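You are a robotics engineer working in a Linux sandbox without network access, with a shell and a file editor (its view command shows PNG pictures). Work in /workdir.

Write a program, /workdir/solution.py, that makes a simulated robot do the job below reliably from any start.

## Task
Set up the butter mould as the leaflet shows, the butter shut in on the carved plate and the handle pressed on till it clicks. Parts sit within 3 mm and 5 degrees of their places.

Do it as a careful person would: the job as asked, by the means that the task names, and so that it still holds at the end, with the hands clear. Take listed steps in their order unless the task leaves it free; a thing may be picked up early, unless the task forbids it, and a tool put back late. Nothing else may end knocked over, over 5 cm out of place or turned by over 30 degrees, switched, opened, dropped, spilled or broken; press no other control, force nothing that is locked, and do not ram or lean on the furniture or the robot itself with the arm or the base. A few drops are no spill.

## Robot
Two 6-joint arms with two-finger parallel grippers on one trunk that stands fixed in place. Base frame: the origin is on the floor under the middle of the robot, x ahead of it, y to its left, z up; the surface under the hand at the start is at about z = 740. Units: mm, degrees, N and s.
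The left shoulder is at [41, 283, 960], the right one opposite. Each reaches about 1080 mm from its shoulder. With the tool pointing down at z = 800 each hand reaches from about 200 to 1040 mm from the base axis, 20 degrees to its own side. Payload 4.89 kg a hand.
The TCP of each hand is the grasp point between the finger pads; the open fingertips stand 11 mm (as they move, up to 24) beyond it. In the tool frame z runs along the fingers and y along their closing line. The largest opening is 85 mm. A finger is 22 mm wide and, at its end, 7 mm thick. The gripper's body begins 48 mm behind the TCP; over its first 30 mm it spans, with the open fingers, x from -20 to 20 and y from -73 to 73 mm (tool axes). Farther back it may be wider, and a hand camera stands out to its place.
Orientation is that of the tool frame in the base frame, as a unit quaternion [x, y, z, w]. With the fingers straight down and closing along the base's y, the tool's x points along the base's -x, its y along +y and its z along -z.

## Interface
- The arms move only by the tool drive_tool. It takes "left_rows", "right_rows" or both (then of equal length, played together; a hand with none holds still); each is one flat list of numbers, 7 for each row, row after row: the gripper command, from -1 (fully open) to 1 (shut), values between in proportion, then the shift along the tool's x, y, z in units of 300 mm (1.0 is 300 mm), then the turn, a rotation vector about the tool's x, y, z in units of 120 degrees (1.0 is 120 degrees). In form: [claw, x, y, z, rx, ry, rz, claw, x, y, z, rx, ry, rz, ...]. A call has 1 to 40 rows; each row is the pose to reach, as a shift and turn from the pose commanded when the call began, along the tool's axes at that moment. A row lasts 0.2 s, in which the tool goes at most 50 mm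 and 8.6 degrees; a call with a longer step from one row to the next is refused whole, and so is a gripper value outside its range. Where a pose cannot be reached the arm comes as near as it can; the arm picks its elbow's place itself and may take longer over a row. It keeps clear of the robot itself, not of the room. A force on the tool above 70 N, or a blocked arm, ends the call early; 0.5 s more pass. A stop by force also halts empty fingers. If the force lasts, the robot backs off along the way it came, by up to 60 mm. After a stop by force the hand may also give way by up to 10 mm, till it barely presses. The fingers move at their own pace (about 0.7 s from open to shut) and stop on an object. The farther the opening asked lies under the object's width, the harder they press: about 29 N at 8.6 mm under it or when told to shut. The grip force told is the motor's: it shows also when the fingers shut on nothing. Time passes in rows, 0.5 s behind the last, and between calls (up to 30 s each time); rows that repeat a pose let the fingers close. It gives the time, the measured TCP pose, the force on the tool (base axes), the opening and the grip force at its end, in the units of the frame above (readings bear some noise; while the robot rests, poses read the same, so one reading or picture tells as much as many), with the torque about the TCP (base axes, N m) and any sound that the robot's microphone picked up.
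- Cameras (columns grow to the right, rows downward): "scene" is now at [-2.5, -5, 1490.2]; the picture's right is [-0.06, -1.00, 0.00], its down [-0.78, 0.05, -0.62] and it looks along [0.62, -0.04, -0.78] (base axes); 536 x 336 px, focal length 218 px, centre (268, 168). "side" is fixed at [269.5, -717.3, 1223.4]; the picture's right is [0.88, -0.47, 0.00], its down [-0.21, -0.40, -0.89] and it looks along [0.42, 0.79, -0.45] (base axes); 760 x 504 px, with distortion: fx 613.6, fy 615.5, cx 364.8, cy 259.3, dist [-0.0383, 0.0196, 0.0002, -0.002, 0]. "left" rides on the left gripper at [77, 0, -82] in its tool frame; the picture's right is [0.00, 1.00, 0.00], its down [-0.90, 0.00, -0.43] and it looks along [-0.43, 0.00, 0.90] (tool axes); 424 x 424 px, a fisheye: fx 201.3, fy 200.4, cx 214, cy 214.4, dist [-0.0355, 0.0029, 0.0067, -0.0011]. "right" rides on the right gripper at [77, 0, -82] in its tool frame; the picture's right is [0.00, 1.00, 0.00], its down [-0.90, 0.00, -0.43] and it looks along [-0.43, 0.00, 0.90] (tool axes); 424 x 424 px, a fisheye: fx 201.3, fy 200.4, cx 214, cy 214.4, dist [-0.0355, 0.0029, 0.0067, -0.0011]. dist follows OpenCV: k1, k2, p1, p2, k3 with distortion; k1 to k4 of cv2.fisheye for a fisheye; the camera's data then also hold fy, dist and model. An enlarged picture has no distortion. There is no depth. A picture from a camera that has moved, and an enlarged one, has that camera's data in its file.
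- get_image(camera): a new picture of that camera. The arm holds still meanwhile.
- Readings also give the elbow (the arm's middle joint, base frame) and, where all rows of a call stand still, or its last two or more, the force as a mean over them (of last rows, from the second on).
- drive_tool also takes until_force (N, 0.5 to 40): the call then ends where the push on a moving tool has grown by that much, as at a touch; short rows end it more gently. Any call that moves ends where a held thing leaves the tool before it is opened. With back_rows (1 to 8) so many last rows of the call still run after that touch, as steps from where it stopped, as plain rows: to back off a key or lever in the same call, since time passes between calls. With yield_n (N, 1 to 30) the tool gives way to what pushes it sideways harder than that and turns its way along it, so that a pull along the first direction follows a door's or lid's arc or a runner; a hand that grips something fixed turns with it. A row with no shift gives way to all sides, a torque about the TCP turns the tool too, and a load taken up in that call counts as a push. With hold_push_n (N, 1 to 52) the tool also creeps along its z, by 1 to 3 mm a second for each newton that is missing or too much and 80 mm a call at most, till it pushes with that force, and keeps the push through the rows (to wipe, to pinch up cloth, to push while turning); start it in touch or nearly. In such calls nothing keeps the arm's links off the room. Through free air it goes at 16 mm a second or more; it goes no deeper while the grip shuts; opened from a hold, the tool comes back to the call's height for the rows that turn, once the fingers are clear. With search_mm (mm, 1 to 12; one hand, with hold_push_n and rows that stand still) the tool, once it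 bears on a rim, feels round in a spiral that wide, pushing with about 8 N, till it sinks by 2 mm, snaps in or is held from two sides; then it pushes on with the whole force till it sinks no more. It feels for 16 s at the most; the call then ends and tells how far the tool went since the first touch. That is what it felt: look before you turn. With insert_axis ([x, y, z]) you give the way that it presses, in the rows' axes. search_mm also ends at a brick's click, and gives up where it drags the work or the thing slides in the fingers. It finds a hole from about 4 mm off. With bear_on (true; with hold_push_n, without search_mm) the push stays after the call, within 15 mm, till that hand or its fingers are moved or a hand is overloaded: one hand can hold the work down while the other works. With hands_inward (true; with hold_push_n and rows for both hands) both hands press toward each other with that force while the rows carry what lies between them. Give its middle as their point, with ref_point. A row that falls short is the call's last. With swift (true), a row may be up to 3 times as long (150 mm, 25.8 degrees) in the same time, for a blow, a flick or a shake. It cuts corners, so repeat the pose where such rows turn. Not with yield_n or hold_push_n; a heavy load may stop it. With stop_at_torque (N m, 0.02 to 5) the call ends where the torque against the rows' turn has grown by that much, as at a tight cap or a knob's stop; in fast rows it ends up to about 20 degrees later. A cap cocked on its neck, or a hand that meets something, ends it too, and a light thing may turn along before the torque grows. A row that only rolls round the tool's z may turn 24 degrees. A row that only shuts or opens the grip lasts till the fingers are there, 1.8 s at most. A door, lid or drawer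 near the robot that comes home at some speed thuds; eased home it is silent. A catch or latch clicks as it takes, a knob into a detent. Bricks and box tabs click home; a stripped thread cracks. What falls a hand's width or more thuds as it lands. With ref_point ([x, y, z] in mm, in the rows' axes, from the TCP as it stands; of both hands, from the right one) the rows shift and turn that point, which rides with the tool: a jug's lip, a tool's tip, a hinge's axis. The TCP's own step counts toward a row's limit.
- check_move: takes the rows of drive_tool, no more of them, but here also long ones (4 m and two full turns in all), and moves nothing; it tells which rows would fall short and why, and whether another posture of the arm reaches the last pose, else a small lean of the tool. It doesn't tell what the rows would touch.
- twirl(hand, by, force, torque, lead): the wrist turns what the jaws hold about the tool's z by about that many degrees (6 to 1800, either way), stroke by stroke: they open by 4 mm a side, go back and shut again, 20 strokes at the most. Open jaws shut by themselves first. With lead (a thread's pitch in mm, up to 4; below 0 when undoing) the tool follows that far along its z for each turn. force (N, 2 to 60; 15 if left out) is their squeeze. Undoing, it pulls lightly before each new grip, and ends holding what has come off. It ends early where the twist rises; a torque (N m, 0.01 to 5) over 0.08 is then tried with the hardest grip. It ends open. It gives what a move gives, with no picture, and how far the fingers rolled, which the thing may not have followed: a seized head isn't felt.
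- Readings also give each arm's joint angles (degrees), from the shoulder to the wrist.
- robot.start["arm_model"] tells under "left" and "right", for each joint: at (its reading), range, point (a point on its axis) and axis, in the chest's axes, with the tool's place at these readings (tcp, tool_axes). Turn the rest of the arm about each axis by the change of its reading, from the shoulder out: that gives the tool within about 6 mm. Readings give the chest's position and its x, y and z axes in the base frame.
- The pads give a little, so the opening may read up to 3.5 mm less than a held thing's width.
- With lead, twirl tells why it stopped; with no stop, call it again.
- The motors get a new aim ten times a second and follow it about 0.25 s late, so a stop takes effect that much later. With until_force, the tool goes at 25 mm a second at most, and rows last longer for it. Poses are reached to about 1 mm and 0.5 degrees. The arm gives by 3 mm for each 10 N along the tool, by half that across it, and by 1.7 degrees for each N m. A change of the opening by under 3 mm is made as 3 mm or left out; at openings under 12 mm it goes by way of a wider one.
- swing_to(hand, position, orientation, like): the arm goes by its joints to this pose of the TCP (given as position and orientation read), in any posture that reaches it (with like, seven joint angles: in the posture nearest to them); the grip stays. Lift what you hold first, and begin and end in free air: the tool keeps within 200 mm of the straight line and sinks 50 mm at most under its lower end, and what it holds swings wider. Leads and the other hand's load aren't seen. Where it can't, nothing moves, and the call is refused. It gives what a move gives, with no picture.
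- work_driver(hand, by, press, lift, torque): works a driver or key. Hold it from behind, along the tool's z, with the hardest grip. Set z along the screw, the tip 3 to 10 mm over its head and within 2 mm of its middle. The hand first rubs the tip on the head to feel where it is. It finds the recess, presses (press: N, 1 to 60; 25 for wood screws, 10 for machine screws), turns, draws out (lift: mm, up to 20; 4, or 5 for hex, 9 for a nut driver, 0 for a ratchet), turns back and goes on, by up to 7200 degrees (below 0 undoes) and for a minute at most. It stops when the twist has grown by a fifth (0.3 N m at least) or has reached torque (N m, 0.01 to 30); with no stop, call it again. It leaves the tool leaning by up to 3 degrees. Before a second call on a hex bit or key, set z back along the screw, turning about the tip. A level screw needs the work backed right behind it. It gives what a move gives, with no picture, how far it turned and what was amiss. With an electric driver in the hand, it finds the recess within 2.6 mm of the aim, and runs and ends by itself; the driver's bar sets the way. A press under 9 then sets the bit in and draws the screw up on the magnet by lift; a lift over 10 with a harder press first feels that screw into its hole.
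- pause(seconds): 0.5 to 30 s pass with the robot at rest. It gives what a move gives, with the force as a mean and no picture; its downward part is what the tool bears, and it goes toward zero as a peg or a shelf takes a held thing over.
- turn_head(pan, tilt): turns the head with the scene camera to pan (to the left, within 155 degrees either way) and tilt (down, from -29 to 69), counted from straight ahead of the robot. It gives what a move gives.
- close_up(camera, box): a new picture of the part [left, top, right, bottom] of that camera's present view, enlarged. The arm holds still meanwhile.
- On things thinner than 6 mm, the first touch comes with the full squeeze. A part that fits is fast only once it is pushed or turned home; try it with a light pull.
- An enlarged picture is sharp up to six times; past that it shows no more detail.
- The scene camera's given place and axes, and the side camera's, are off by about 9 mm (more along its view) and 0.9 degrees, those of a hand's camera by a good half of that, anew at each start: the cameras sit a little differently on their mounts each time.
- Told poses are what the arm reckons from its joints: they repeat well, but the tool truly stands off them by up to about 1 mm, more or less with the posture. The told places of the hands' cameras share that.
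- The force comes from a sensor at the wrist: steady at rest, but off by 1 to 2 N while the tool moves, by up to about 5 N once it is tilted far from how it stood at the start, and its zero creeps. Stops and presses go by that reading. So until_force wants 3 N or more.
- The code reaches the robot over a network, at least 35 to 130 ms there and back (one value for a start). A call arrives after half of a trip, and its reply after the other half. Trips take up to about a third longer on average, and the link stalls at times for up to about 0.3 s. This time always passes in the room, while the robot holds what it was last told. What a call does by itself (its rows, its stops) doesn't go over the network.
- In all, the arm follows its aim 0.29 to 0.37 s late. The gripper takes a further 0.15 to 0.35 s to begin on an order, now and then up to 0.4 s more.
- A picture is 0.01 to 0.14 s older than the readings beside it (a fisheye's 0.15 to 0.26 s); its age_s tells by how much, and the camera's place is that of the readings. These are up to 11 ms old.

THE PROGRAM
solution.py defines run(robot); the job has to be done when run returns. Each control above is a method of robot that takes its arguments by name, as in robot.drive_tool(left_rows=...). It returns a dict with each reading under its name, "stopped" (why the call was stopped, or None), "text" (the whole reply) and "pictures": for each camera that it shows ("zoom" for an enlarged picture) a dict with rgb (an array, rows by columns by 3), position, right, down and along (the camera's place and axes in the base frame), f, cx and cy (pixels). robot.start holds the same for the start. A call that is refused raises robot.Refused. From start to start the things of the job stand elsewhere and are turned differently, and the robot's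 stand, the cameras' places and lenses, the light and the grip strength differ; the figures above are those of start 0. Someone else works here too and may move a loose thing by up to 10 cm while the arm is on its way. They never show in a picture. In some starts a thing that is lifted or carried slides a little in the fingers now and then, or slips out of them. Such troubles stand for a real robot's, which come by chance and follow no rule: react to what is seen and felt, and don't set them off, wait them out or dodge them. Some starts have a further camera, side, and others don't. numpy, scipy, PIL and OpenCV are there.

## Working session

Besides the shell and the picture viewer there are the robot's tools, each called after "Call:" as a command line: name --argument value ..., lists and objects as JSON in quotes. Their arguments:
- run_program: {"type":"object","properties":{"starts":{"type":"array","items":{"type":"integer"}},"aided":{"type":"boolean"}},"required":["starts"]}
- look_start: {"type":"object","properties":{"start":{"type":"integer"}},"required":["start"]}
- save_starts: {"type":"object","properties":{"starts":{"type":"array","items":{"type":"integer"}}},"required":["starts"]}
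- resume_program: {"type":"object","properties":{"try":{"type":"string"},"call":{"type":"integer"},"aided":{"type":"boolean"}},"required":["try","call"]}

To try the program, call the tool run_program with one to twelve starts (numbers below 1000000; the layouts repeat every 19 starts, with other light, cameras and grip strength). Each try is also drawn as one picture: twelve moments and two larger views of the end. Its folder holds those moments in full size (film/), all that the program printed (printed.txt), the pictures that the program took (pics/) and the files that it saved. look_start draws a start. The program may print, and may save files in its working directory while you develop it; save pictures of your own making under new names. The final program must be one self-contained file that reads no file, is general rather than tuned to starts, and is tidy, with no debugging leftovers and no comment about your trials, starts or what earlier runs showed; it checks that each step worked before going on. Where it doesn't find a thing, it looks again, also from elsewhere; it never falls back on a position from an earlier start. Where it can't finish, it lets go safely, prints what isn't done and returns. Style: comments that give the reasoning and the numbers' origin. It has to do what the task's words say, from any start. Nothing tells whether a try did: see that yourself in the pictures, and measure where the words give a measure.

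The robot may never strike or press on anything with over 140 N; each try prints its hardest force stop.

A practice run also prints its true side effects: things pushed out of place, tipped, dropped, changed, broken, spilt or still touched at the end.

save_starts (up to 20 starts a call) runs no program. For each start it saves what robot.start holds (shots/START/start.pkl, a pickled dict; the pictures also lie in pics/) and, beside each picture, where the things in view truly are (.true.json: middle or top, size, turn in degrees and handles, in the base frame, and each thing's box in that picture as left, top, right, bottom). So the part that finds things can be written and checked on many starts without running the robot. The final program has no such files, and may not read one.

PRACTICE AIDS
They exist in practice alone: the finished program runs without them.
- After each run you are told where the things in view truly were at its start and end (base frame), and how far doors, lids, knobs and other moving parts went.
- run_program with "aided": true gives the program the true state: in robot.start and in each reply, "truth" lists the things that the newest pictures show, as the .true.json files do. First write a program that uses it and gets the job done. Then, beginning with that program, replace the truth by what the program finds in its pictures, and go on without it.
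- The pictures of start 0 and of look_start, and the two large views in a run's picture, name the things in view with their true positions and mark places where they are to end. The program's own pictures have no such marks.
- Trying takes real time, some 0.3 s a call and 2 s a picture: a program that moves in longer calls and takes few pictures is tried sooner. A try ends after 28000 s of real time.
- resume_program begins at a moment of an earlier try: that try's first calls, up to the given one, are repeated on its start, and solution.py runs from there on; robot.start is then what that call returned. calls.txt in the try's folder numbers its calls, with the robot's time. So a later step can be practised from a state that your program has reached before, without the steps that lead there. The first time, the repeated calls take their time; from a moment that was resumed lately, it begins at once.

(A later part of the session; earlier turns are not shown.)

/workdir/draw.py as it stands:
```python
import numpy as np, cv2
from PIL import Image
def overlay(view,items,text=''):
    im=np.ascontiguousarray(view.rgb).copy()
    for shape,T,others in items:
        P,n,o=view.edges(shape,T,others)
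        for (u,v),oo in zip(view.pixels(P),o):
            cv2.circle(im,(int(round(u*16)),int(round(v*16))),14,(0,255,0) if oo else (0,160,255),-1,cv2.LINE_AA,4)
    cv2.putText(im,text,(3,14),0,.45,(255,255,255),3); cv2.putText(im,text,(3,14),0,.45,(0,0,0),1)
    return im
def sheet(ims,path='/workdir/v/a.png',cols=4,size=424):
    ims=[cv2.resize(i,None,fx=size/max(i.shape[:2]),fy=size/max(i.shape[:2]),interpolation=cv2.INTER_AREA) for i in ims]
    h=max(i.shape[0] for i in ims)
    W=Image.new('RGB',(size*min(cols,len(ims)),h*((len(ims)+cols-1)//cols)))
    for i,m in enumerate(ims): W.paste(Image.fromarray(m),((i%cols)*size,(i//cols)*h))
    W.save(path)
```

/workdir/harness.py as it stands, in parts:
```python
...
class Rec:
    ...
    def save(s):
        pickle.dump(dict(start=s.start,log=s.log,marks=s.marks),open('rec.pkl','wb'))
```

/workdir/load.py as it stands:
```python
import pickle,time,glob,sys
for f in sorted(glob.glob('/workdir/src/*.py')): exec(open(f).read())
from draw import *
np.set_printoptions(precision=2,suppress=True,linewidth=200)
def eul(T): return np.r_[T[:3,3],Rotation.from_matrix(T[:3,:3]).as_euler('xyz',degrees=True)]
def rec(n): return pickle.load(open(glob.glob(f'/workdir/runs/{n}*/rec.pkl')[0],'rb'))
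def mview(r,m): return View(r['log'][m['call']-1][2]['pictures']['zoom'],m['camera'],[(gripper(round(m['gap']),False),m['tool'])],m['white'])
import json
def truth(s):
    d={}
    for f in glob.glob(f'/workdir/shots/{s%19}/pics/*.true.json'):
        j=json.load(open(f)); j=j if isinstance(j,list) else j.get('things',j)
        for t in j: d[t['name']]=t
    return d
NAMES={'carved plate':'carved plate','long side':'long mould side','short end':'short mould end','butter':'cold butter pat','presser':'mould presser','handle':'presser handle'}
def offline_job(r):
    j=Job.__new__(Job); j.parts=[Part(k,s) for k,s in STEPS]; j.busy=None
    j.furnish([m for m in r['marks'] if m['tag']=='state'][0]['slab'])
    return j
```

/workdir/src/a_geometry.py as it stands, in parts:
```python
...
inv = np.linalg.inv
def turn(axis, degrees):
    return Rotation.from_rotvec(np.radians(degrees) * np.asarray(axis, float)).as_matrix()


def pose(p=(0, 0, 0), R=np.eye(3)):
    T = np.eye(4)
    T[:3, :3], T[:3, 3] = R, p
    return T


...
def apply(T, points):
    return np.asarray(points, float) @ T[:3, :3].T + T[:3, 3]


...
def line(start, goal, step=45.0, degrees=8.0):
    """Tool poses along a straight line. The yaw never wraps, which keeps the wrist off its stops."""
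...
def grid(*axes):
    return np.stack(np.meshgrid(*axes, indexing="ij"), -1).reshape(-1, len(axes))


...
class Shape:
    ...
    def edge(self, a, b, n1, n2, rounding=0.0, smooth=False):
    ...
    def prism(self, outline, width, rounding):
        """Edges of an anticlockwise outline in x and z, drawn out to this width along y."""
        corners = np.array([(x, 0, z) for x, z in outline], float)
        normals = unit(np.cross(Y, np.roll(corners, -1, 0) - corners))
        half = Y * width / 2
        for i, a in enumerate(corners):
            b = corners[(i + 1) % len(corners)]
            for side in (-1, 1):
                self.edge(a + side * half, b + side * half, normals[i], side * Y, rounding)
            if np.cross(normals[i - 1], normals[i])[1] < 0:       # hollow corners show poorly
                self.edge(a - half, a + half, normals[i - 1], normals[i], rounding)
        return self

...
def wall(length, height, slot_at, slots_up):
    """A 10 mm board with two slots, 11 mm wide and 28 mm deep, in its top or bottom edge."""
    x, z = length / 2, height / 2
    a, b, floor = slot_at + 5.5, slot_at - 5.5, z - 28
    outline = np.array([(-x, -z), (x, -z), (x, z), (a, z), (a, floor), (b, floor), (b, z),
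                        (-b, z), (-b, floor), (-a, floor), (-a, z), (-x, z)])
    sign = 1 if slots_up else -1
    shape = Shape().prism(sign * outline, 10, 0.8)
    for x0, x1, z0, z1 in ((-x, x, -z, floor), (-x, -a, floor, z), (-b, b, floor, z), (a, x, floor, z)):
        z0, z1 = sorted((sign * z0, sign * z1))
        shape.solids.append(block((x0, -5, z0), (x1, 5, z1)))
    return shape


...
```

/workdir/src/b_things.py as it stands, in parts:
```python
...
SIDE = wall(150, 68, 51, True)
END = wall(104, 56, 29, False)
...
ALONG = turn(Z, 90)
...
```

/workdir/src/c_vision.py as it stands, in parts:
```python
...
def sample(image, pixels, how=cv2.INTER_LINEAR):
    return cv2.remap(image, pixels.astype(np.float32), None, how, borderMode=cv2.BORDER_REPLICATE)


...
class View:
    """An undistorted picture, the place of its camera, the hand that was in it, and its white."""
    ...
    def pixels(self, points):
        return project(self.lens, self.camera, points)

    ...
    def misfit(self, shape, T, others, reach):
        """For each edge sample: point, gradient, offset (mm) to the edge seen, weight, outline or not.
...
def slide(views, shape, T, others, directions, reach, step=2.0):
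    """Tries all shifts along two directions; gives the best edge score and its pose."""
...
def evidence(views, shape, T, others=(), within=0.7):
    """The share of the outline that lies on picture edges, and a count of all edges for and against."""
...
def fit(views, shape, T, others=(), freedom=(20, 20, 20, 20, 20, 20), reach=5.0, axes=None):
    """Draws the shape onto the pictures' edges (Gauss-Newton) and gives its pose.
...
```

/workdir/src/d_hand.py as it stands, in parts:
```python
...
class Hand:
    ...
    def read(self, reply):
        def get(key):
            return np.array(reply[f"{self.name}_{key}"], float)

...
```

```bash
cd /workdir; grep -v "sight_slab" runs/023_start0/printed.txt | cut -c1-190 | sed -n 8,62p
```

```text
 48   135 sight_load held [0.1 0.3 24.1 -179.3 -0.1 -179.5] seat[0.2 -0.0 29.5 0.3 0.1 -0.5] {'sup': 1.0} F -0.5 sq 28.5 cpu 0
 51   138 sight_load held [0.2 0.3 23.7 -179.1 -0.5 -179.6] seat[-0.4 -0.3 14.3 0.1 0.4 0.4] {'sup': 1.0} F 0.6 sq 28.3 cpu 1
 55   142 sight_load held [0.3 0.4 23.6 -179.1 -0.9 -179.9] seat[0.0 -0.3 0.6 0.1 0.7 0.0] {'sup': 1.0} F 7.5 sq 28.5 cpu 1
 58   147 insert  cpu 2
 62   156 inspect carved plate True seat[0.4 -0.4 -0.3 -0.6 -0.0 -0.1] {'sup': 1.0} cpu 8
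 67   174 inspect long side True [605.5 150.1 786.1 -0.1 -0.1 90.2] {'col': 0.48, 'sup': 0.94} cpu 15
 68   174 plan left seat=True up=[0. 0. 1.] roll=0 w=10 open=34 lean=0 yaw=-90 held=[-0.0 -0.0 35.9 180.0 0.0 0.0] cpu 2
 74   203 sight_load held [-0.1 -0.0 37.1 -179.7 -0.1 0.1] [605.5 149.6 815.7 0.2 0.2 89.9] {'sup': 0.98} F -1.6 sq 28.8 cpu 0
 74   203 pick_up gap 10.1 28.8 N cpu 1
 76   207 sight_load held [0.6 -0.1 36.4 -179.6 0.5 0.2] seat[0.4 0.7 34.4 0.3 -0.4 0.1] {'sup': 0.91} F -0.2 sq 29.0 cpu 0
 79   210 sight_load held [1.0 -0.1 36.0 -179.5 0.8 0.2] seat[0.0 0.2 18.5 -0.1 -0.2 -0.1] {'sup': 0.95} F -0.6 sq 29.2 cpu 1
 83   214 sight_load held [0.3 -0.1 35.7 -179.4 -1.2 0.2] seat[-0.0 0.3 6.6 0.1 2.1 -0.2] {'sup': 0.95} F -0.5 sq 29.3 cpu 1
 86   217 sight_load held [0.0 -0.1 36.1 -179.4 -1.9 0.1] seat[-1.3 0.3 18.2 -0.1 0.8 -0.2] {'sup': 0.95} F -0.7 sq 28.7 cpu 0
 90   221 sight_load held [-0.4 -0.1 35.5 -179.4 -4.3 0.2] seat[-0.7 -0.2 6.4 0.3 2.8 -0.2] {'sup': 0.95} F -0.1 sq 29.0 cpu 0
 93   224 sight_load held [-2.6 0.0 30.4 -179.4 -9.5 -0.0] seat[-3.5 -0.2 23.7 -0.4 5.5 0.4] {'sup': 0.98} F -0.3 sq 29.0 cpu 1
 97   228 sight_load held [-2.7 0.1 30.3 -179.6 -10.0 0.0] seat[1.4 -0.6 10.2 0.3 0.1 -0.1] {'sup': 0.96} F 1.1 sq 28.6 cpu 0
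100   231 sight_load held [-2.6 0.1 30.3 -179.4 -9.7 0.1] seat[0.8 -0.3 17.2 0.2 -0.2 -0.2] {'sup': 0.98} F -1.6 sq 28.6 cpu 0
104   235 sight_load held [-2.5 0.0 30.2 -179.5 -9.2 0.1] seat[-2.5 0.5 9.9 -0.2 -0.1 0.2] {'sup': 0.98} F 0.9 sq 28.2 cpu 1
107   238 sight_load held [-2.5 -0.1 30.3 -179.3 -9.5 0.1] seat[0.6 0.2 17.7 0.1 0.6 0.1] {'sup': 0.96} F -0.6 sq 28.9 cpu 1
111   242 sight_load held [-2.5 -0.0 30.3 -179.3 -9.3 0.1] seat[-1.4 0.2 9.9 0.4 -0.4 -0.0] {'sup': 0.98} F 1.1 sq 28.9 cpu 0
114   245 sight_load held [-2.6 -0.1 30.3 -179.3 -9.4 0.1] seat[0.6 -0.0 17.7 -0.2 0.2 -0.3] {'sup': 0.98} F -1.1 sq 28.9 cpu 1
118   249 sight_load held [-2.4 -0.1 30.1 -179.3 -8.5 0.2] seat[2.2 0.4 11.0 -0.6 -0.6 -0.0] {'sup': 0.97} F 1.6 sq 28.6 cpu 0
119   249 insert TROUBLE the long side did not go into its seat {'sup': 0.97}
Looking again, as the long side did not go into its seat.
122   257 sight_load held [-2.2 0.1 29.9 -179.3 -8.3 -0.1] [567.0 -250.6 809.1 0.1 -0.2 -179.6] {'sup': 0.99} F 0.0 sq 28.6 cpu 1
125   262 set_down  cpu 1
125   262 recover  cpu 1
130   274 inspect long side True [562.9 -249.8 785.4 -0.4 -0.1 -179.9] {'col': 0.92, 'sup': 0.97} cpu 18
131   274 plan right seat=True up=[0. 0. 1.] roll=0 w=10 open=34 lean=0 yaw=0 held=[-0.0 -0.0 35.9 180.0 0.0 0.0] cpu 1
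137   302 sight_load held [0.3 0.3 37.1 -179.9 0.2 0.0] [562.7 -249.7 814.6 0.2 -0.2 179.9] {'sup': 0.9} F -0.5 sq 28.5 cpu 1
137   302 pick_up gap 10.1 28.5 N cpu 1
139   307 sight_load held [0.3 0.1 37.2 -179.8 0.2 0.0] seat[0.1 0.4 33.9 0.2 -0.1 0.1] {'sup': 0.88} F 0.1 sq 29.3 cpu 1
142   310 sight_load held [0.1 0.3 37.4 -180.0 0.0 0.1] seat[-0.2 0.2 17.4 -0.4 0.6 -0.3] {'sup': 0.91} F 0.5 sq 28.9 cpu 1
146   314 sight_load held [2.4 -0.4 36.3 -178.9 2.2 0.0] seat[1.7 0.3 5.8 1.1 -2.2 0.4] {'sup': 0.91} F 1.2 sq 28.5 cpu 1
149   317 sight_load held [1.1 0.0 36.3 -179.6 3.6 0.1] seat[-0.4 -0.1 18.1 -0.8 -1.0 -0.2] {'sup': 0.95} F -0.5 sq 29.0 cpu 1
153   322 sight_load held [1.0 0.1 36.0 -179.8 3.5 0.1] seat[0.1 -0.0 -0.3 0.1 0.2 -0.2] {'sup': 0.91} F 3.8 sq 29.4 cpu 1
156   326 insert  cpu 4
160   333 inspect long side True seat[0.3 -0.0 -0.2 0.1 -0.1 -0.1] {'sup': 1.0} cpu 16
165   359 inspect long side True [545.2 150.3 786.8 0.1 0.1 90.0] {'col': 0.86, 'sup': 0.88} cpu 14
166   359 plan left seat=True up=[0. 0. 1.] roll=0 w=10 open=34 lean=0 yaw=90 held=[0.0 0.0 35.9 180.0 0.0 180.0] cpu 0
172   383 sight_load held [-0.3 0.1 37.1 179.8 -0.2 -179.8] [545.0 150.1 815.9 -0.4 0.1 89.9] {'sup': 0.92} F -1.5 sq 28.6 cpu 0
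172   383 pick_up gap 10.1 28.6 N cpu 0
174   387 sight_load held [0.3 0.2 36.6 179.8 -0.7 -179.9] seat[-0.3 0.3 34.0 0.1 0.5 -0.0] {'sup': 0.9} F -0.2 sq 29.0 cpu 0
177   390 sight_load held [0.1 0.1 36.6 179.6 -0.6 -179.9] seat[0.1 0.5 18.1 -0.1 -0.1 -0.2] {'sup': 0.93} F 0.2 sq 29.0 cpu 0
181   394 sight_load held [0.4 0.3 36.5 179.8 -1.0 -179.9] seat[-0.7 -0.0 -0.8 0.1 0.7 0.2] {'sup': 0.91} F 3.6 sq 28.5 cpu 0
184   398 insert  cpu 2
188   407 inspect long side True seat[-0.5 0.0 -0.3 0.1 -0.1 0.3] {'sup': 0.99} cpu 15
192   430 inspect short end False None {'col': 0.48, 'sup': 0.56} cpu 10
200   461 inspect short end True [720.0 152.2 794.3 -15.1 -0.3 89.7] {'col': 0.45, 'sup': 0.72} cpu 7
201   461 plan left seat=True up=[0. 0. 1.] roll=0 w=10 open=34 lean=15 yaw=90 held=[0.0 0.0 39.9 180.0 0.0 180.0] cpu 2
205   478 pick_up TROUBLE the fingers did not close on the short end as they should {'col': 0.77, 'sup': 0.53}
Looking again, as the fingers did not close on the short end as they should.
207   481 recover  cpu 0
211   489 inspect short end True [724.9 151.3 794.7 -5.0 -1.0 90.5] {'col': 0.8, 'sup': 0.71} cpu 11
212   489 plan left seat=True up=[0. 0. 1.] roll=0 w=10 open=34 lean=5 yaw=-90 held=[-0.0 -0.0 39.9 180.0 0.0 0.0] cpu 0
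```

```bash
cd /workdir && cat > t9.py <<'E'
exec(open('load.py').read())
r=rec('023_start0'); 
for i in list(range(80,83))+[88,89,95,96,144,145,151,152,179,180]:
    n,kw,rep=r['log'][i-1]
    if n=='close_up': continue
    h='left' if i<125 or i>165 else 'right'
    print(i,n,len(kw.get(h+'_rows',[]))//7,rep[h+'_position'],rep[h+'_force'],rep[h+'_torque'],(rep['stopped'] or '')[:90])
print(r['log'][80][2]['text'][:200]); print(np.array(r['log'][80][1]['left_rows']).reshape(-1,7)*[1,300,300,300,120,120,120])
ims=[]
for m in r['marks']:
    if m.get('call') in (190,192,83,84):
        v=mview(r,m); T=pose((670,150,780),ALONG) if m['call']>100 else m['parts'][1]
        ims.append(overlay(v,[(END if m['call']>100 else SIDE,T,())] if m['call']!=84 else [],str(m['call'])))
sheet(ims)
E
python3 t9.py
```

```text
81 drive_tool 8 [614.2, -49.6, 842.8] [0.7, 1.2, -0.5] [0.09, 0.14, 0.0] stopped in row 8 (left hand): the force on the tool changed by as much as was asked; the c
82 pause 0 [614.2, -49.9, 843.1] [0.8, 0.0, -0.5] [0.04, 0.14, 0.01] 
88 drive_tool 8 [614.5, -50.3, 842.0] [1.0, 0.3, -0.7] [-0.02, 0.14, 0.0] stopped in row 8 (left hand): the force on the tool changed by as much as was asked; the c
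89 pause 0 [614.5, -51.4, 842.8] [0.6, 0.0, -0.1] [-0.04, 0.11, -0.02] 
95 drive_tool 10 [614.5, -52.0, 841.2] [-0.2, -1.9, 2.2] [0.1, 0.13, 0.02] stopped in row 9 (left hand): the force on the tool changed by as much as was asked; the c
96 pause 0 [614.9, -51.5, 841.3] [-3.0, -2.8, 1.1] [0.06, 0.22, 0.05] 
144 drive_tool 7 [614.1, -51.6, 841.3] [-0.2, -0.4, 0.6] [-0.03, -0.02, 0.01] stopped in row 7 (right hand): the force on the tool changed by as much as was asked; the 
145 pause 0 [614.2, -51.2, 841.7] [-0.3, -2.3, 1.2] [-0.12, -0.01, 0.02] 
151 drive_tool 8 [613.9, -49.0, 835.4] [0.2, 0.7, 3.7] [-0.21, 0.12, -0.02] 
152 pause 0 [613.9, -49.0, 835.4] [0.1, 0.7, 3.8] [-0.22, 0.08, -0.01] 
179 drive_tool 8 [556.5, -50.8, 836.7] [0.5, 1.5, 3.9] [-0.2, 0.16, -0.01] 
180 pause 0 [556.5, -51.0, 836.7] [0.9, 1.5, 3.6] [-0.25, 0.18, -0.01] 
clock: 213.0
left_position: [614.2, -49.6, 842.8]
left_orientation: [0.707, 0.707, -0.001, 0.007]
left_force: [0.7, 1.2, -0.5]
left_torque: [0.09, 0.14, 0.0]
left_finger_gap: 10.1
left_finger_force: 2
[[ 1.    0.03  0.06  1.77 -0.01 -0.16 -0.01]
 [ 1.    0.05  0.12  3.53 -0.03 -0.33 -0.01]
 [ 1.    0.08  0.1   6.45 -0.03 -0.33 -0.01]
 [ 1.    0.1   0.07  9.36 -0.03 -0.33 -0.01]
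 [ 1.    0.13  0.05 12.28 -0.03 -0.33 -0.01]
 [ 1.    0.15  0.03 15.2  -0.03 -0.33 -0.01]
 [ 1.    0.18  0.   18.11 -0.03 -0.33 -0.01]
 [ 1.    0.2  -0.02 21.03 -0.03 -0.33 -0.01]]
```

View /workdir/v/a.png

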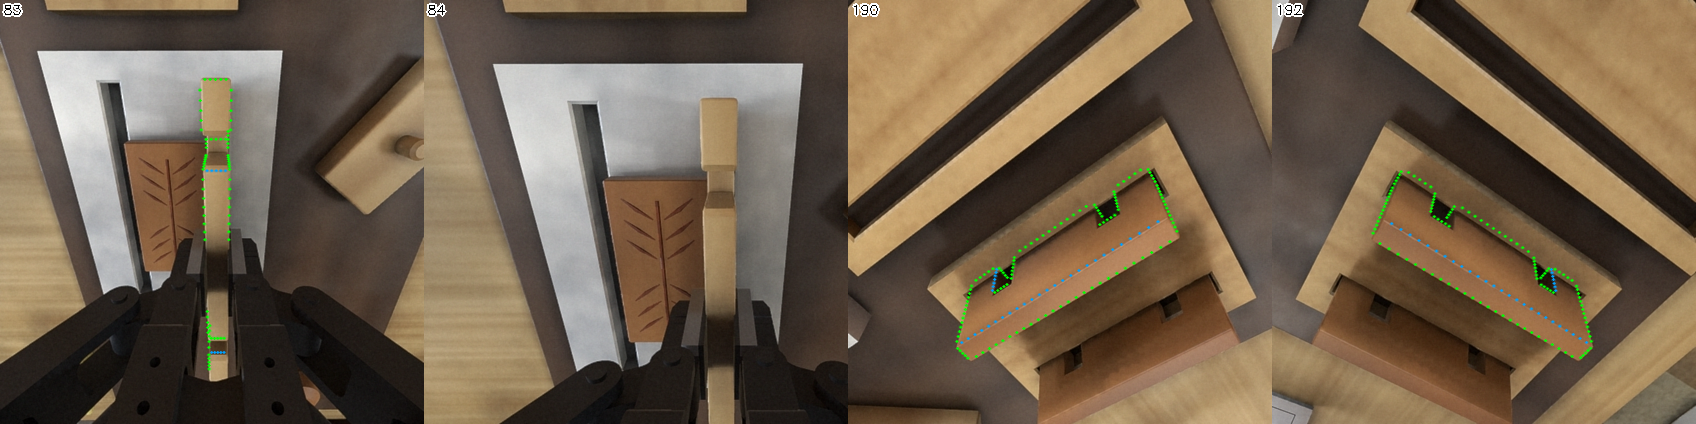

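```bash
cd /workdir && cat > t9.py <<'E'
exec(open('load.py').read())
r=rec('023_start0'); ims=[]
M=[m for m in r['marks'] if 'camera' in m]
for i,m in enumerate(M):
    if m.get('call') in (79,83,86,90,93,107):
        v=mview(r,m); held=M[i+1]['held']; T=m['tool']@held
        k=2; big=View(dict(v.lens,rgb=cv2.resize(v.rgb,None,fx=k,fy=k,interpolation=cv2.INTER_CUBIC),f=v.lens['f']*k,cx=v.lens['cx']*k+.5,cy=v.lens['cy']*k+.5),v.camera,v.hand)
        ims+=[big.rgb[100:820,370:500],overlay(big,[(SIDE,T,())])[100:820,370:500]]
Image.fromarray(np.hstack(ims)).save('v/a.png')
E
python3 t9.py
```

```text
(no output)
```

View /workdir/v/a.png

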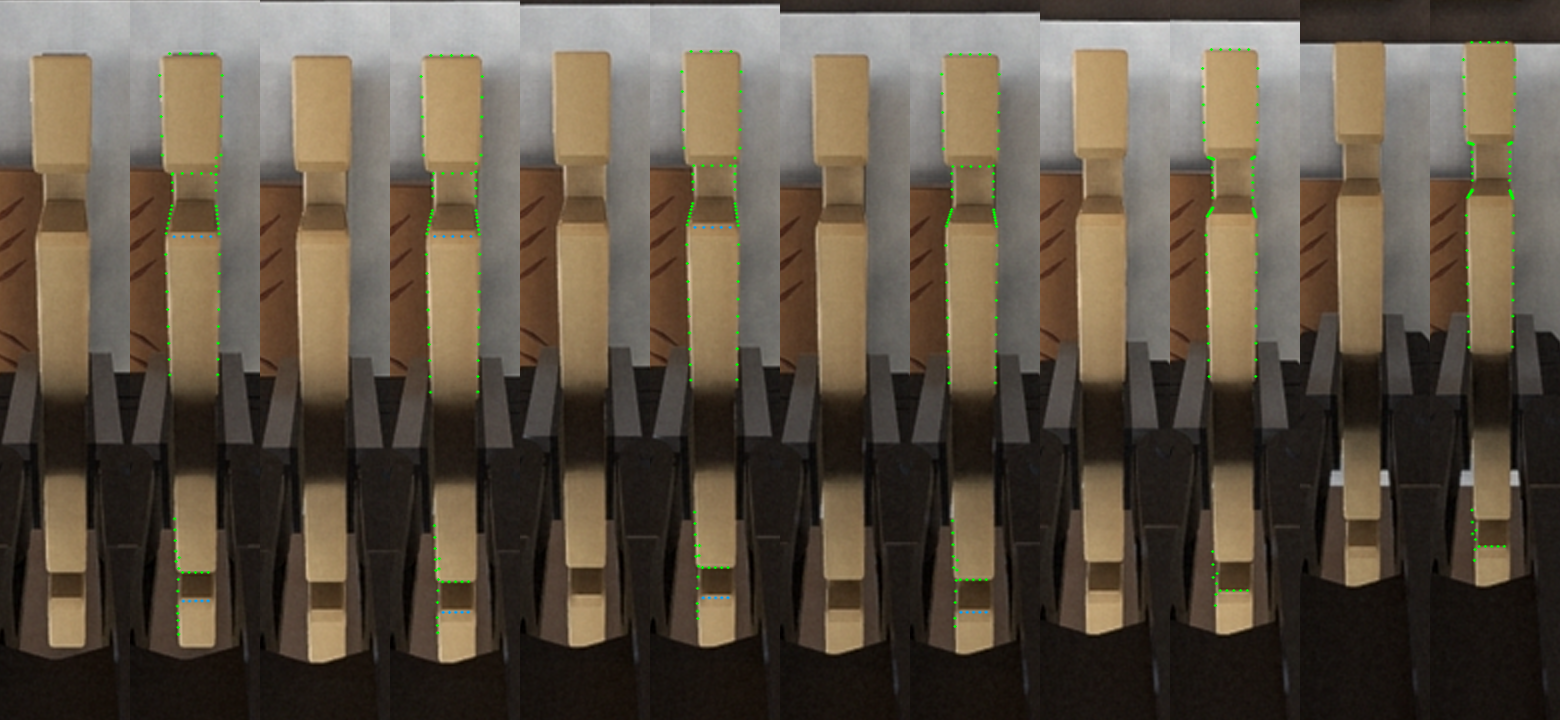

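```bash
cd /workdir && cat > t9.py <<'E'
exec(open('load.py').read())
r=rec('023_start0'); ims=[]
M=[m for m in r['marks'] if 'camera' in m]
print([(m['call'],m['tag'].split('/')[-1][:7]) for m in M if 60<m['call']<75 or 125<m['call']<139 or 156<m['call']<173])
for m in M:
    if m['call'] in (127,129,130,158,160,65,67):
        ims.append(mview(r,m).rgb)
sheet(ims[2:5],cols=3,size=600)
E
python3 t9.py
```

```text
[(62, 'inspect'), (65, 'inspect'), (67, 'inspect'), (70, 'pick_up'), (74, 'sight_l'), (128, 'inspect'), (130, 'inspect'), (133, 'pick_up'), (137, 'sight_l'), (158, 'inspect'), (160, 'inspect'), (163, 'inspect'), (165, 'inspect'), (168, 'pick_up'), (172, 'sight_l')]
```

View /workdir/v/a.png

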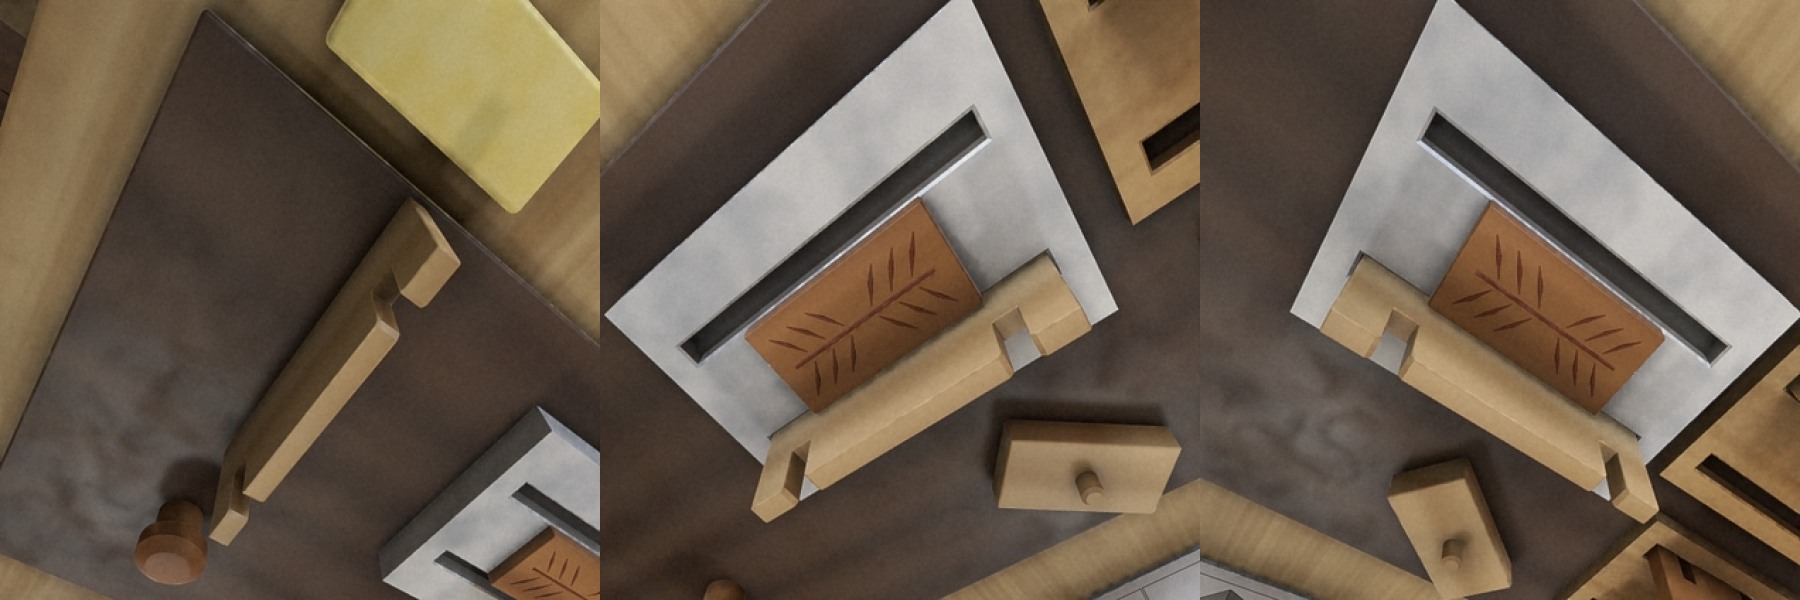

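```bash
cd /workdir && cat > t9.py <<'E'
exec(open('load.py').read())
r=rec('023_start0'); ims=[]
M=[m for m in r['marks'] if 'camera' in m]
xs=np.arange(-80,80,0.1); ys=np.arange(-7,7,0.1)
for m in M:
    if m['call'] in (76,139,174):
        v=mview(r,m); T=m['tool']@pose((0,0,36.6-34))
        P=apply(T,grid(ys,xs,[0])[:,[1,0,2]]).reshape(len(ys),len(xs),3)
        im=sample(v.rgb,v.pixels(P),cv2.INTER_CUBIC)
        for x in range(-80,80,5): cv2.line(im,((x+80)*10,0),((x+80)*10,14 if x%10 else 24),(255,0,0)); 
        for x in range(-70,80,10): cv2.putText(im,str(x),((x+80)*10-10,135),0,.4,(0,255,255))
        ims.append(im)
for m in M:
    if m['call'] in (158,160):
        v=mview(r,m); T=pose((609,-50,834),np.c_[Y,Z,X]); zs=np.arange(3,-33,-0.1)
        P=apply(T,grid(zs,xs,[0])[:,[1,0,2]]).reshape(len(zs),len(xs),3)
        im=sample(v.rgb,v.pixels(P),cv2.INTER_CUBIC)
        for x in range(-80,80,5): cv2.line(im,((x+80)*10,0),((x+80)*10,14 if x%10 else 24),(255,0,0)); 
        for z in range(0,31,5): cv2.line(im,(350,30+z*10),(380,30+z*10),(255,0,0)); cv2.line(im,(1220,30+z*10),(1250,30+z*10),(255,0,0))
        ims.append(im)
Image.fromarray(np.vstack(ims)).save('v/a.png')
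E
python3 t9.py
```

```text
(no output)
```

View /workdir/v/a.png

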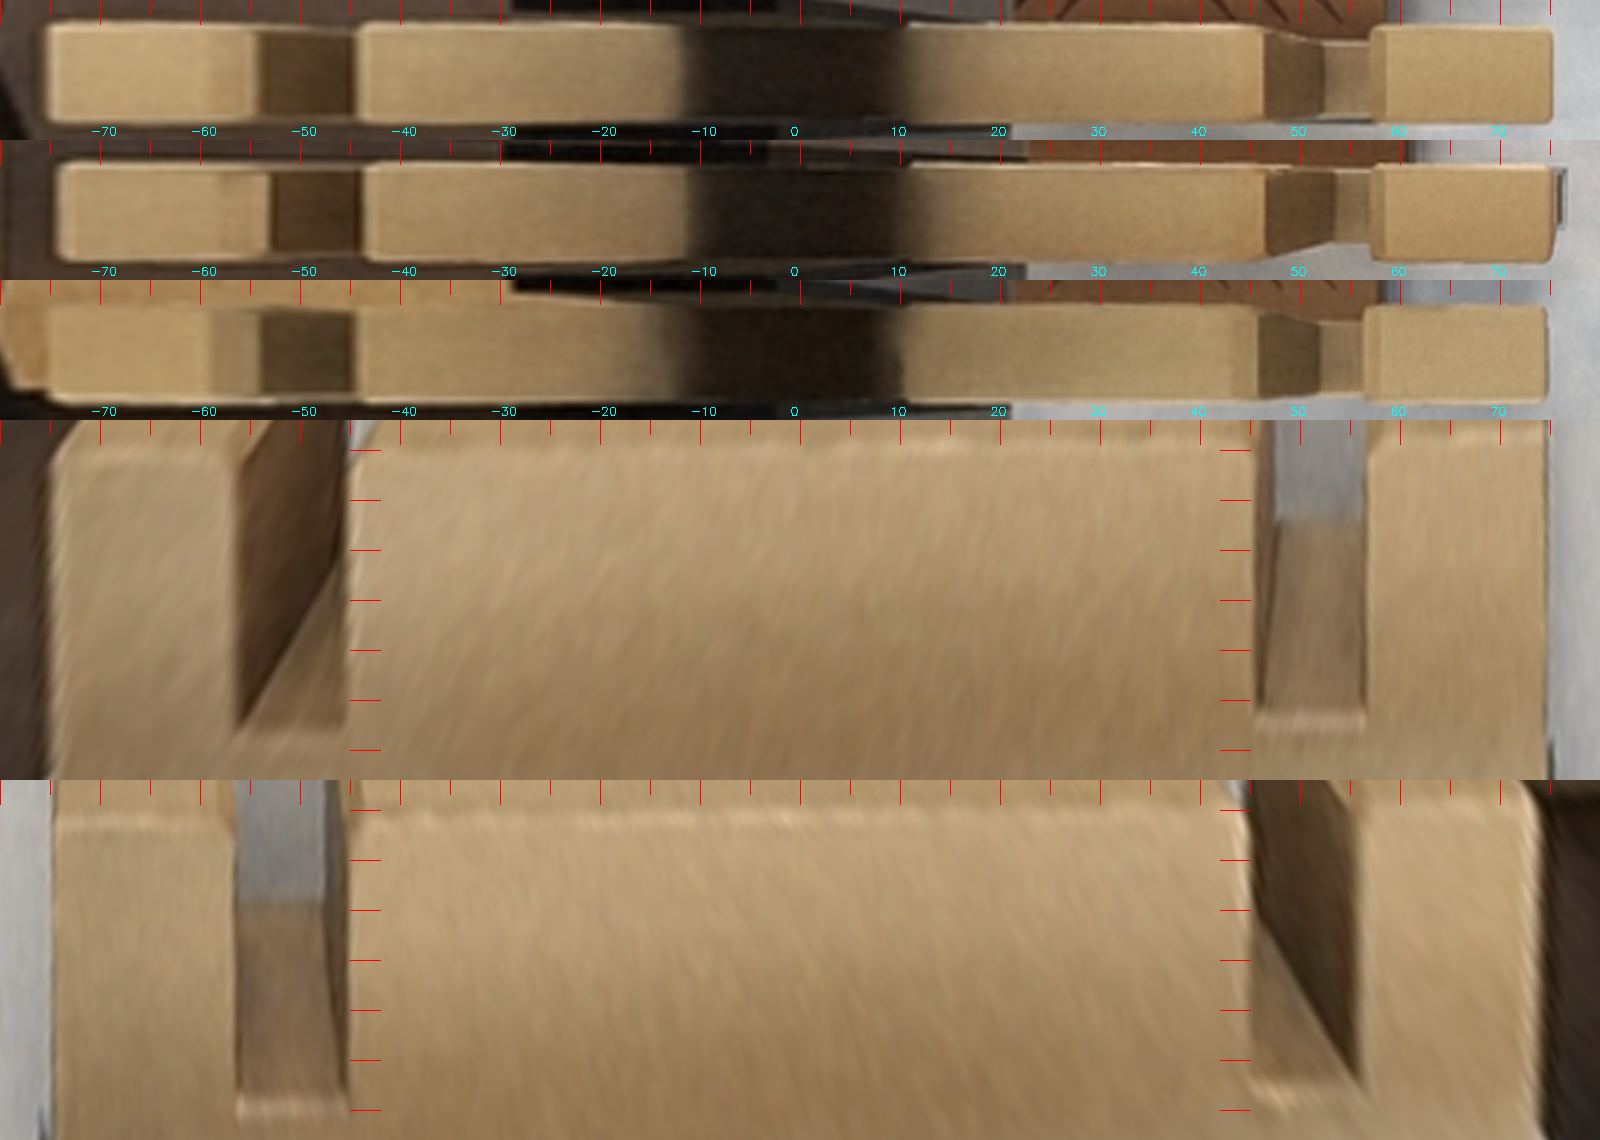

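```bash
cd /workdir && python3 - <<'E'
p='src/a_geometry.py'; s=open(p).read()
s=s.replace('''            if np.cross(normals[i - 1], normals[i])[1] < 0:       # hollow corners show poorly
                self.edge(a - half, a + half, normals[i - 1], normals[i], rounding)
''','''            square = np.cross(normals[i - 1], normals[i])[1] < -0.9       # hollows and chamfers are sharp
            self.edge(a - half, a + half, normals[i - 1], normals[i], rounding * square)
''')
s=s.replace('''    """A 10 mm board with two slots, 11 mm wide and 28 mm deep, in its top or bottom edge."""
    x, z = length / 2, height / 2
    a, b, floor = slot_at + 5.5, slot_at - 5.5, z - 28
    outline = np.array([(-x, -z), (x, -z), (x, z), (a, z), (a, floor), (b, floor), (b, z),
                        (-b, z), (-b, floor), (-a, floor), (-a, z), (-x, z)])
''','''    """A 10 mm board with two chamfered slots, 11 mm wide and 28 mm deep, in its top or bottom edge."""
    x, z = length / 2, height / 2
    a, b, floor, c = slot_at + 5.5, slot_at - 5.5, z - 28, 1.5
    half = np.array([(x, -z), (x, z), (a + c, z), (a, z - c), (a, floor), (b, floor), (b, z - c), (b - c, z)])
    outline = np.vstack([half, half[::-1] * (-1, 1)])
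''')
open(p,'w').write(s)
E
cat > t9.py <<'E'
exec(open('load.py').read())
r=rec('023_start0'); ims=[]
M=[m for m in r['marks'] if 'camera' in m]
def sharp(v,shape,T,tol=.25):
    _,_,off,w,o=v.misfit(shape,T,(),1.0); k=np.where(o,1,.5); return (w*np.exp(-(off/tol)**2))@k/(k.sum()+5)
for m in M:
    if m['call'] in (74,76,79,83,86,90,93,107,137,139,142,146,149,153,172,174,177,181):
        v=mview(r,m); tool=m['tool']; H=pose((0,0,36),turn(X,180))
        starts=[tool@pose(R=turn(Y,p))@H for p in (0,-8,8,-18,18)]
        sl=sorted((slide([v],SIDE,T,(),tool[:3,[0,2]].T,14) for T in starts),key=lambda s:-s[0])
        fits=[fit([v],SIDE,T,(),(5,.7,5,1,6,1),3,tool[:3,:3]) for T in [tool@H]+[T for _,T in sl]]
        print(m['call'],' | '.join('%4.1f %4.1f %5.1f s%.2f c%2.0f'%(*eul(inv(tool)@T)[[0,2,4]],sharp(v,SIDE,T),evidence([v],SIDE,T)[1]) for T in fits))
E
python3 t9.py
```

```text
74  0.3 35.9   0.2 s0.52 c76 |  0.3 35.9   0.2 s0.52 c76 | -3.4 33.9  -8.5 s0.43 c53 | -6.2 20.9 -15.1 s0.37 c56 | -5.2 36.7   8.7 s0.26 c26 |  1.5 29.7  18.3 s0.26 c24
76  0.5 35.9   0.3 s0.66 c78 |  0.5 35.9   0.3 s0.66 c78 | -3.3 33.9  -8.6 s0.36 c62 | -7.5 24.6 -16.1 s0.51 c54 | -2.1 34.5   8.7 s0.31 c37 |  4.9 42.1  17.8 s0.27 c19
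79  0.9 35.5   0.7 s0.65 c86 |  0.9 35.5   0.7 s0.65 c86 | -3.2 33.7  -8.3 s0.44 c68 | -7.5 24.6 -16.0 s0.50 c58 | -1.9 34.3   8.9 s0.31 c24 | -0.7 40.9  18.0 s0.21 c 8
83  0.0 35.4  -1.9 s0.71 c77 | -2.0 37.9  -6.7 s0.35 c63 |  0.0 35.4  -1.8 s0.71 c76 | -4.9 21.3 -15.5 s0.54 c58 | -1.0 32.2   8.1 s0.34 c31 | -3.5 42.5  16.8 s0.22 c17
86 -0.0 35.4  -1.9 s0.65 c82 | -2.4 38.4  -7.8 s0.36 c56 | -0.1 35.4  -2.0 s0.65 c86 | -5.0 21.4 -15.5 s0.64 c64 | -1.0 32.2   8.1 s0.31 c25 | -3.3 43.3  16.0 s0.22 c 6
90  0.6 35.1  -1.7 s0.49 c61 | -0.1 35.0  -7.0 s0.54 c69 | -4.0 24.5 -14.8 s0.61 c66 |  2.2 41.3   0.8 s0.42 c58 | -0.2 36.8   9.0 s0.27 c30 | -2.8 39.3  17.2 s0.26 c14
93 -0.1 36.0  -2.0 s0.49 c48 | -0.1 35.0  -7.0 s0.47 c68 | -5.9 32.6 -14.0 s0.39 c59 |  2.2 41.2   0.7 s0.38 c63 | -0.2 36.8   9.0 s0.27 c31 | -3.5 28.0  18.1 s0.38 c36
107 -0.1 35.8  -2.0 s0.46 c46 | -0.1 34.8  -7.0 s0.48 c65 | -4.0 24.5 -14.6 s0.57 c68 |  0.6 33.1  -1.7 s0.46 c65 | -0.2 36.7   9.0 s0.28 c27 | -2.9 38.6  17.6 s0.18 c 8
137  0.3 36.3   0.2 s0.67 c116 |  0.3 36.3   0.2 s0.67 c116 | -3.0 32.0  -8.0 s0.47 c53 | -3.3 30.3   7.8 s0.34 c49 | -6.9 21.1 -16.1 s0.47 c69 | -3.4 29.9  17.2 s0.35 c41
139  0.2 36.5   0.1 s0.66 c124 |  1.3 35.9   0.0 s0.44 c84 | -2.1 31.1  -6.8 s0.43 c55 | -11.6 31.0 -18.9 s0.33 c23 | -2.7 35.5   7.8 s0.30 c41 |  1.5 40.3  15.9 s0.26 c12
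142  0.1 36.7   0.0 s0.67 c122 |  0.1 36.7   0.0 s0.67 c122 | -2.6 33.0  -6.9 s0.43 c41 | -6.3 20.4 -15.5 s0.49 c63 | -2.4 35.2   8.0 s0.35 c45 | -4.3 42.5  17.5 s0.31 c16
146  0.1 35.4   0.9 s0.50 c86 | -3.5 26.7  -6.6 s0.40 c46 |  2.4 37.0   1.7 s0.49 c84 |  2.4 33.9   6.4 s0.46 c84 | -1.1 41.6  17.8 s0.27 c27 | -10.8 21.2 -18.2 s0.36 c42
149  0.1 35.9   0.9 s0.47 c67 | -3.0 26.3  -6.1 s0.40 c53 |  1.4 36.7   2.8 s0.49 c104 |  0.9 35.2   5.8 s0.53 c80 | -3.3 22.2  17.7 s0.25 c21 | -11.3 20.6 -19.6 s0.41 c43
153  0.8 34.8   1.6 s0.49 c74 | -0.2 37.9   1.2 s0.50 c69 | -4.0 27.1  -7.2 s0.42 c41 | -2.4 30.4   8.5 s0.32 c34 | -3.0 31.2  17.9 s0.30 c41 | -11.0 21.3 -18.6 s0.46 c48
172 -0.3 36.4   0.2 s0.54 c76 | -0.3 36.4   0.2 s0.54 c76 | -2.8 39.7  -5.0 s0.51 c67 | -7.6 23.1 -15.8 s0.46 c55 | -3.2 35.4   8.3 s0.29 c32 |  1.0 31.0  17.5 s0.24 c14
174 -0.0 36.2   0.2 s0.41 c79 | -0.0 36.2   0.2 s0.41 c79 | -3.2 40.2  -5.7 s0.37 c41 | -8.4 25.4 -16.5 s0.38 c50 | -2.8 34.9   8.7 s0.36 c41 |  3.9 37.3  18.0 s0.27 c20
177  0.1 36.0   0.6 s0.54 c77 |  0.1 36.0   0.6 s0.54 c77 | -3.1 30.2  -5.5 s0.53 c68 | -6.2 19.8 -14.6 s0.46 c64 | -2.9 33.5   8.0 s0.30 c25 | -1.5 42.8  16.9 s0.25 c10
181  0.3 35.9   0.9 s0.65 c79 |  0.3 35.9   0.9 s0.65 c79 | -2.1 31.9  -3.5 s0.58 c71 | -6.3 18.6 -15.6 s0.52 c56 | -2.8 33.4   8.2 s0.36 c40 | -1.4 42.4  17.3 s0.24 c14
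```

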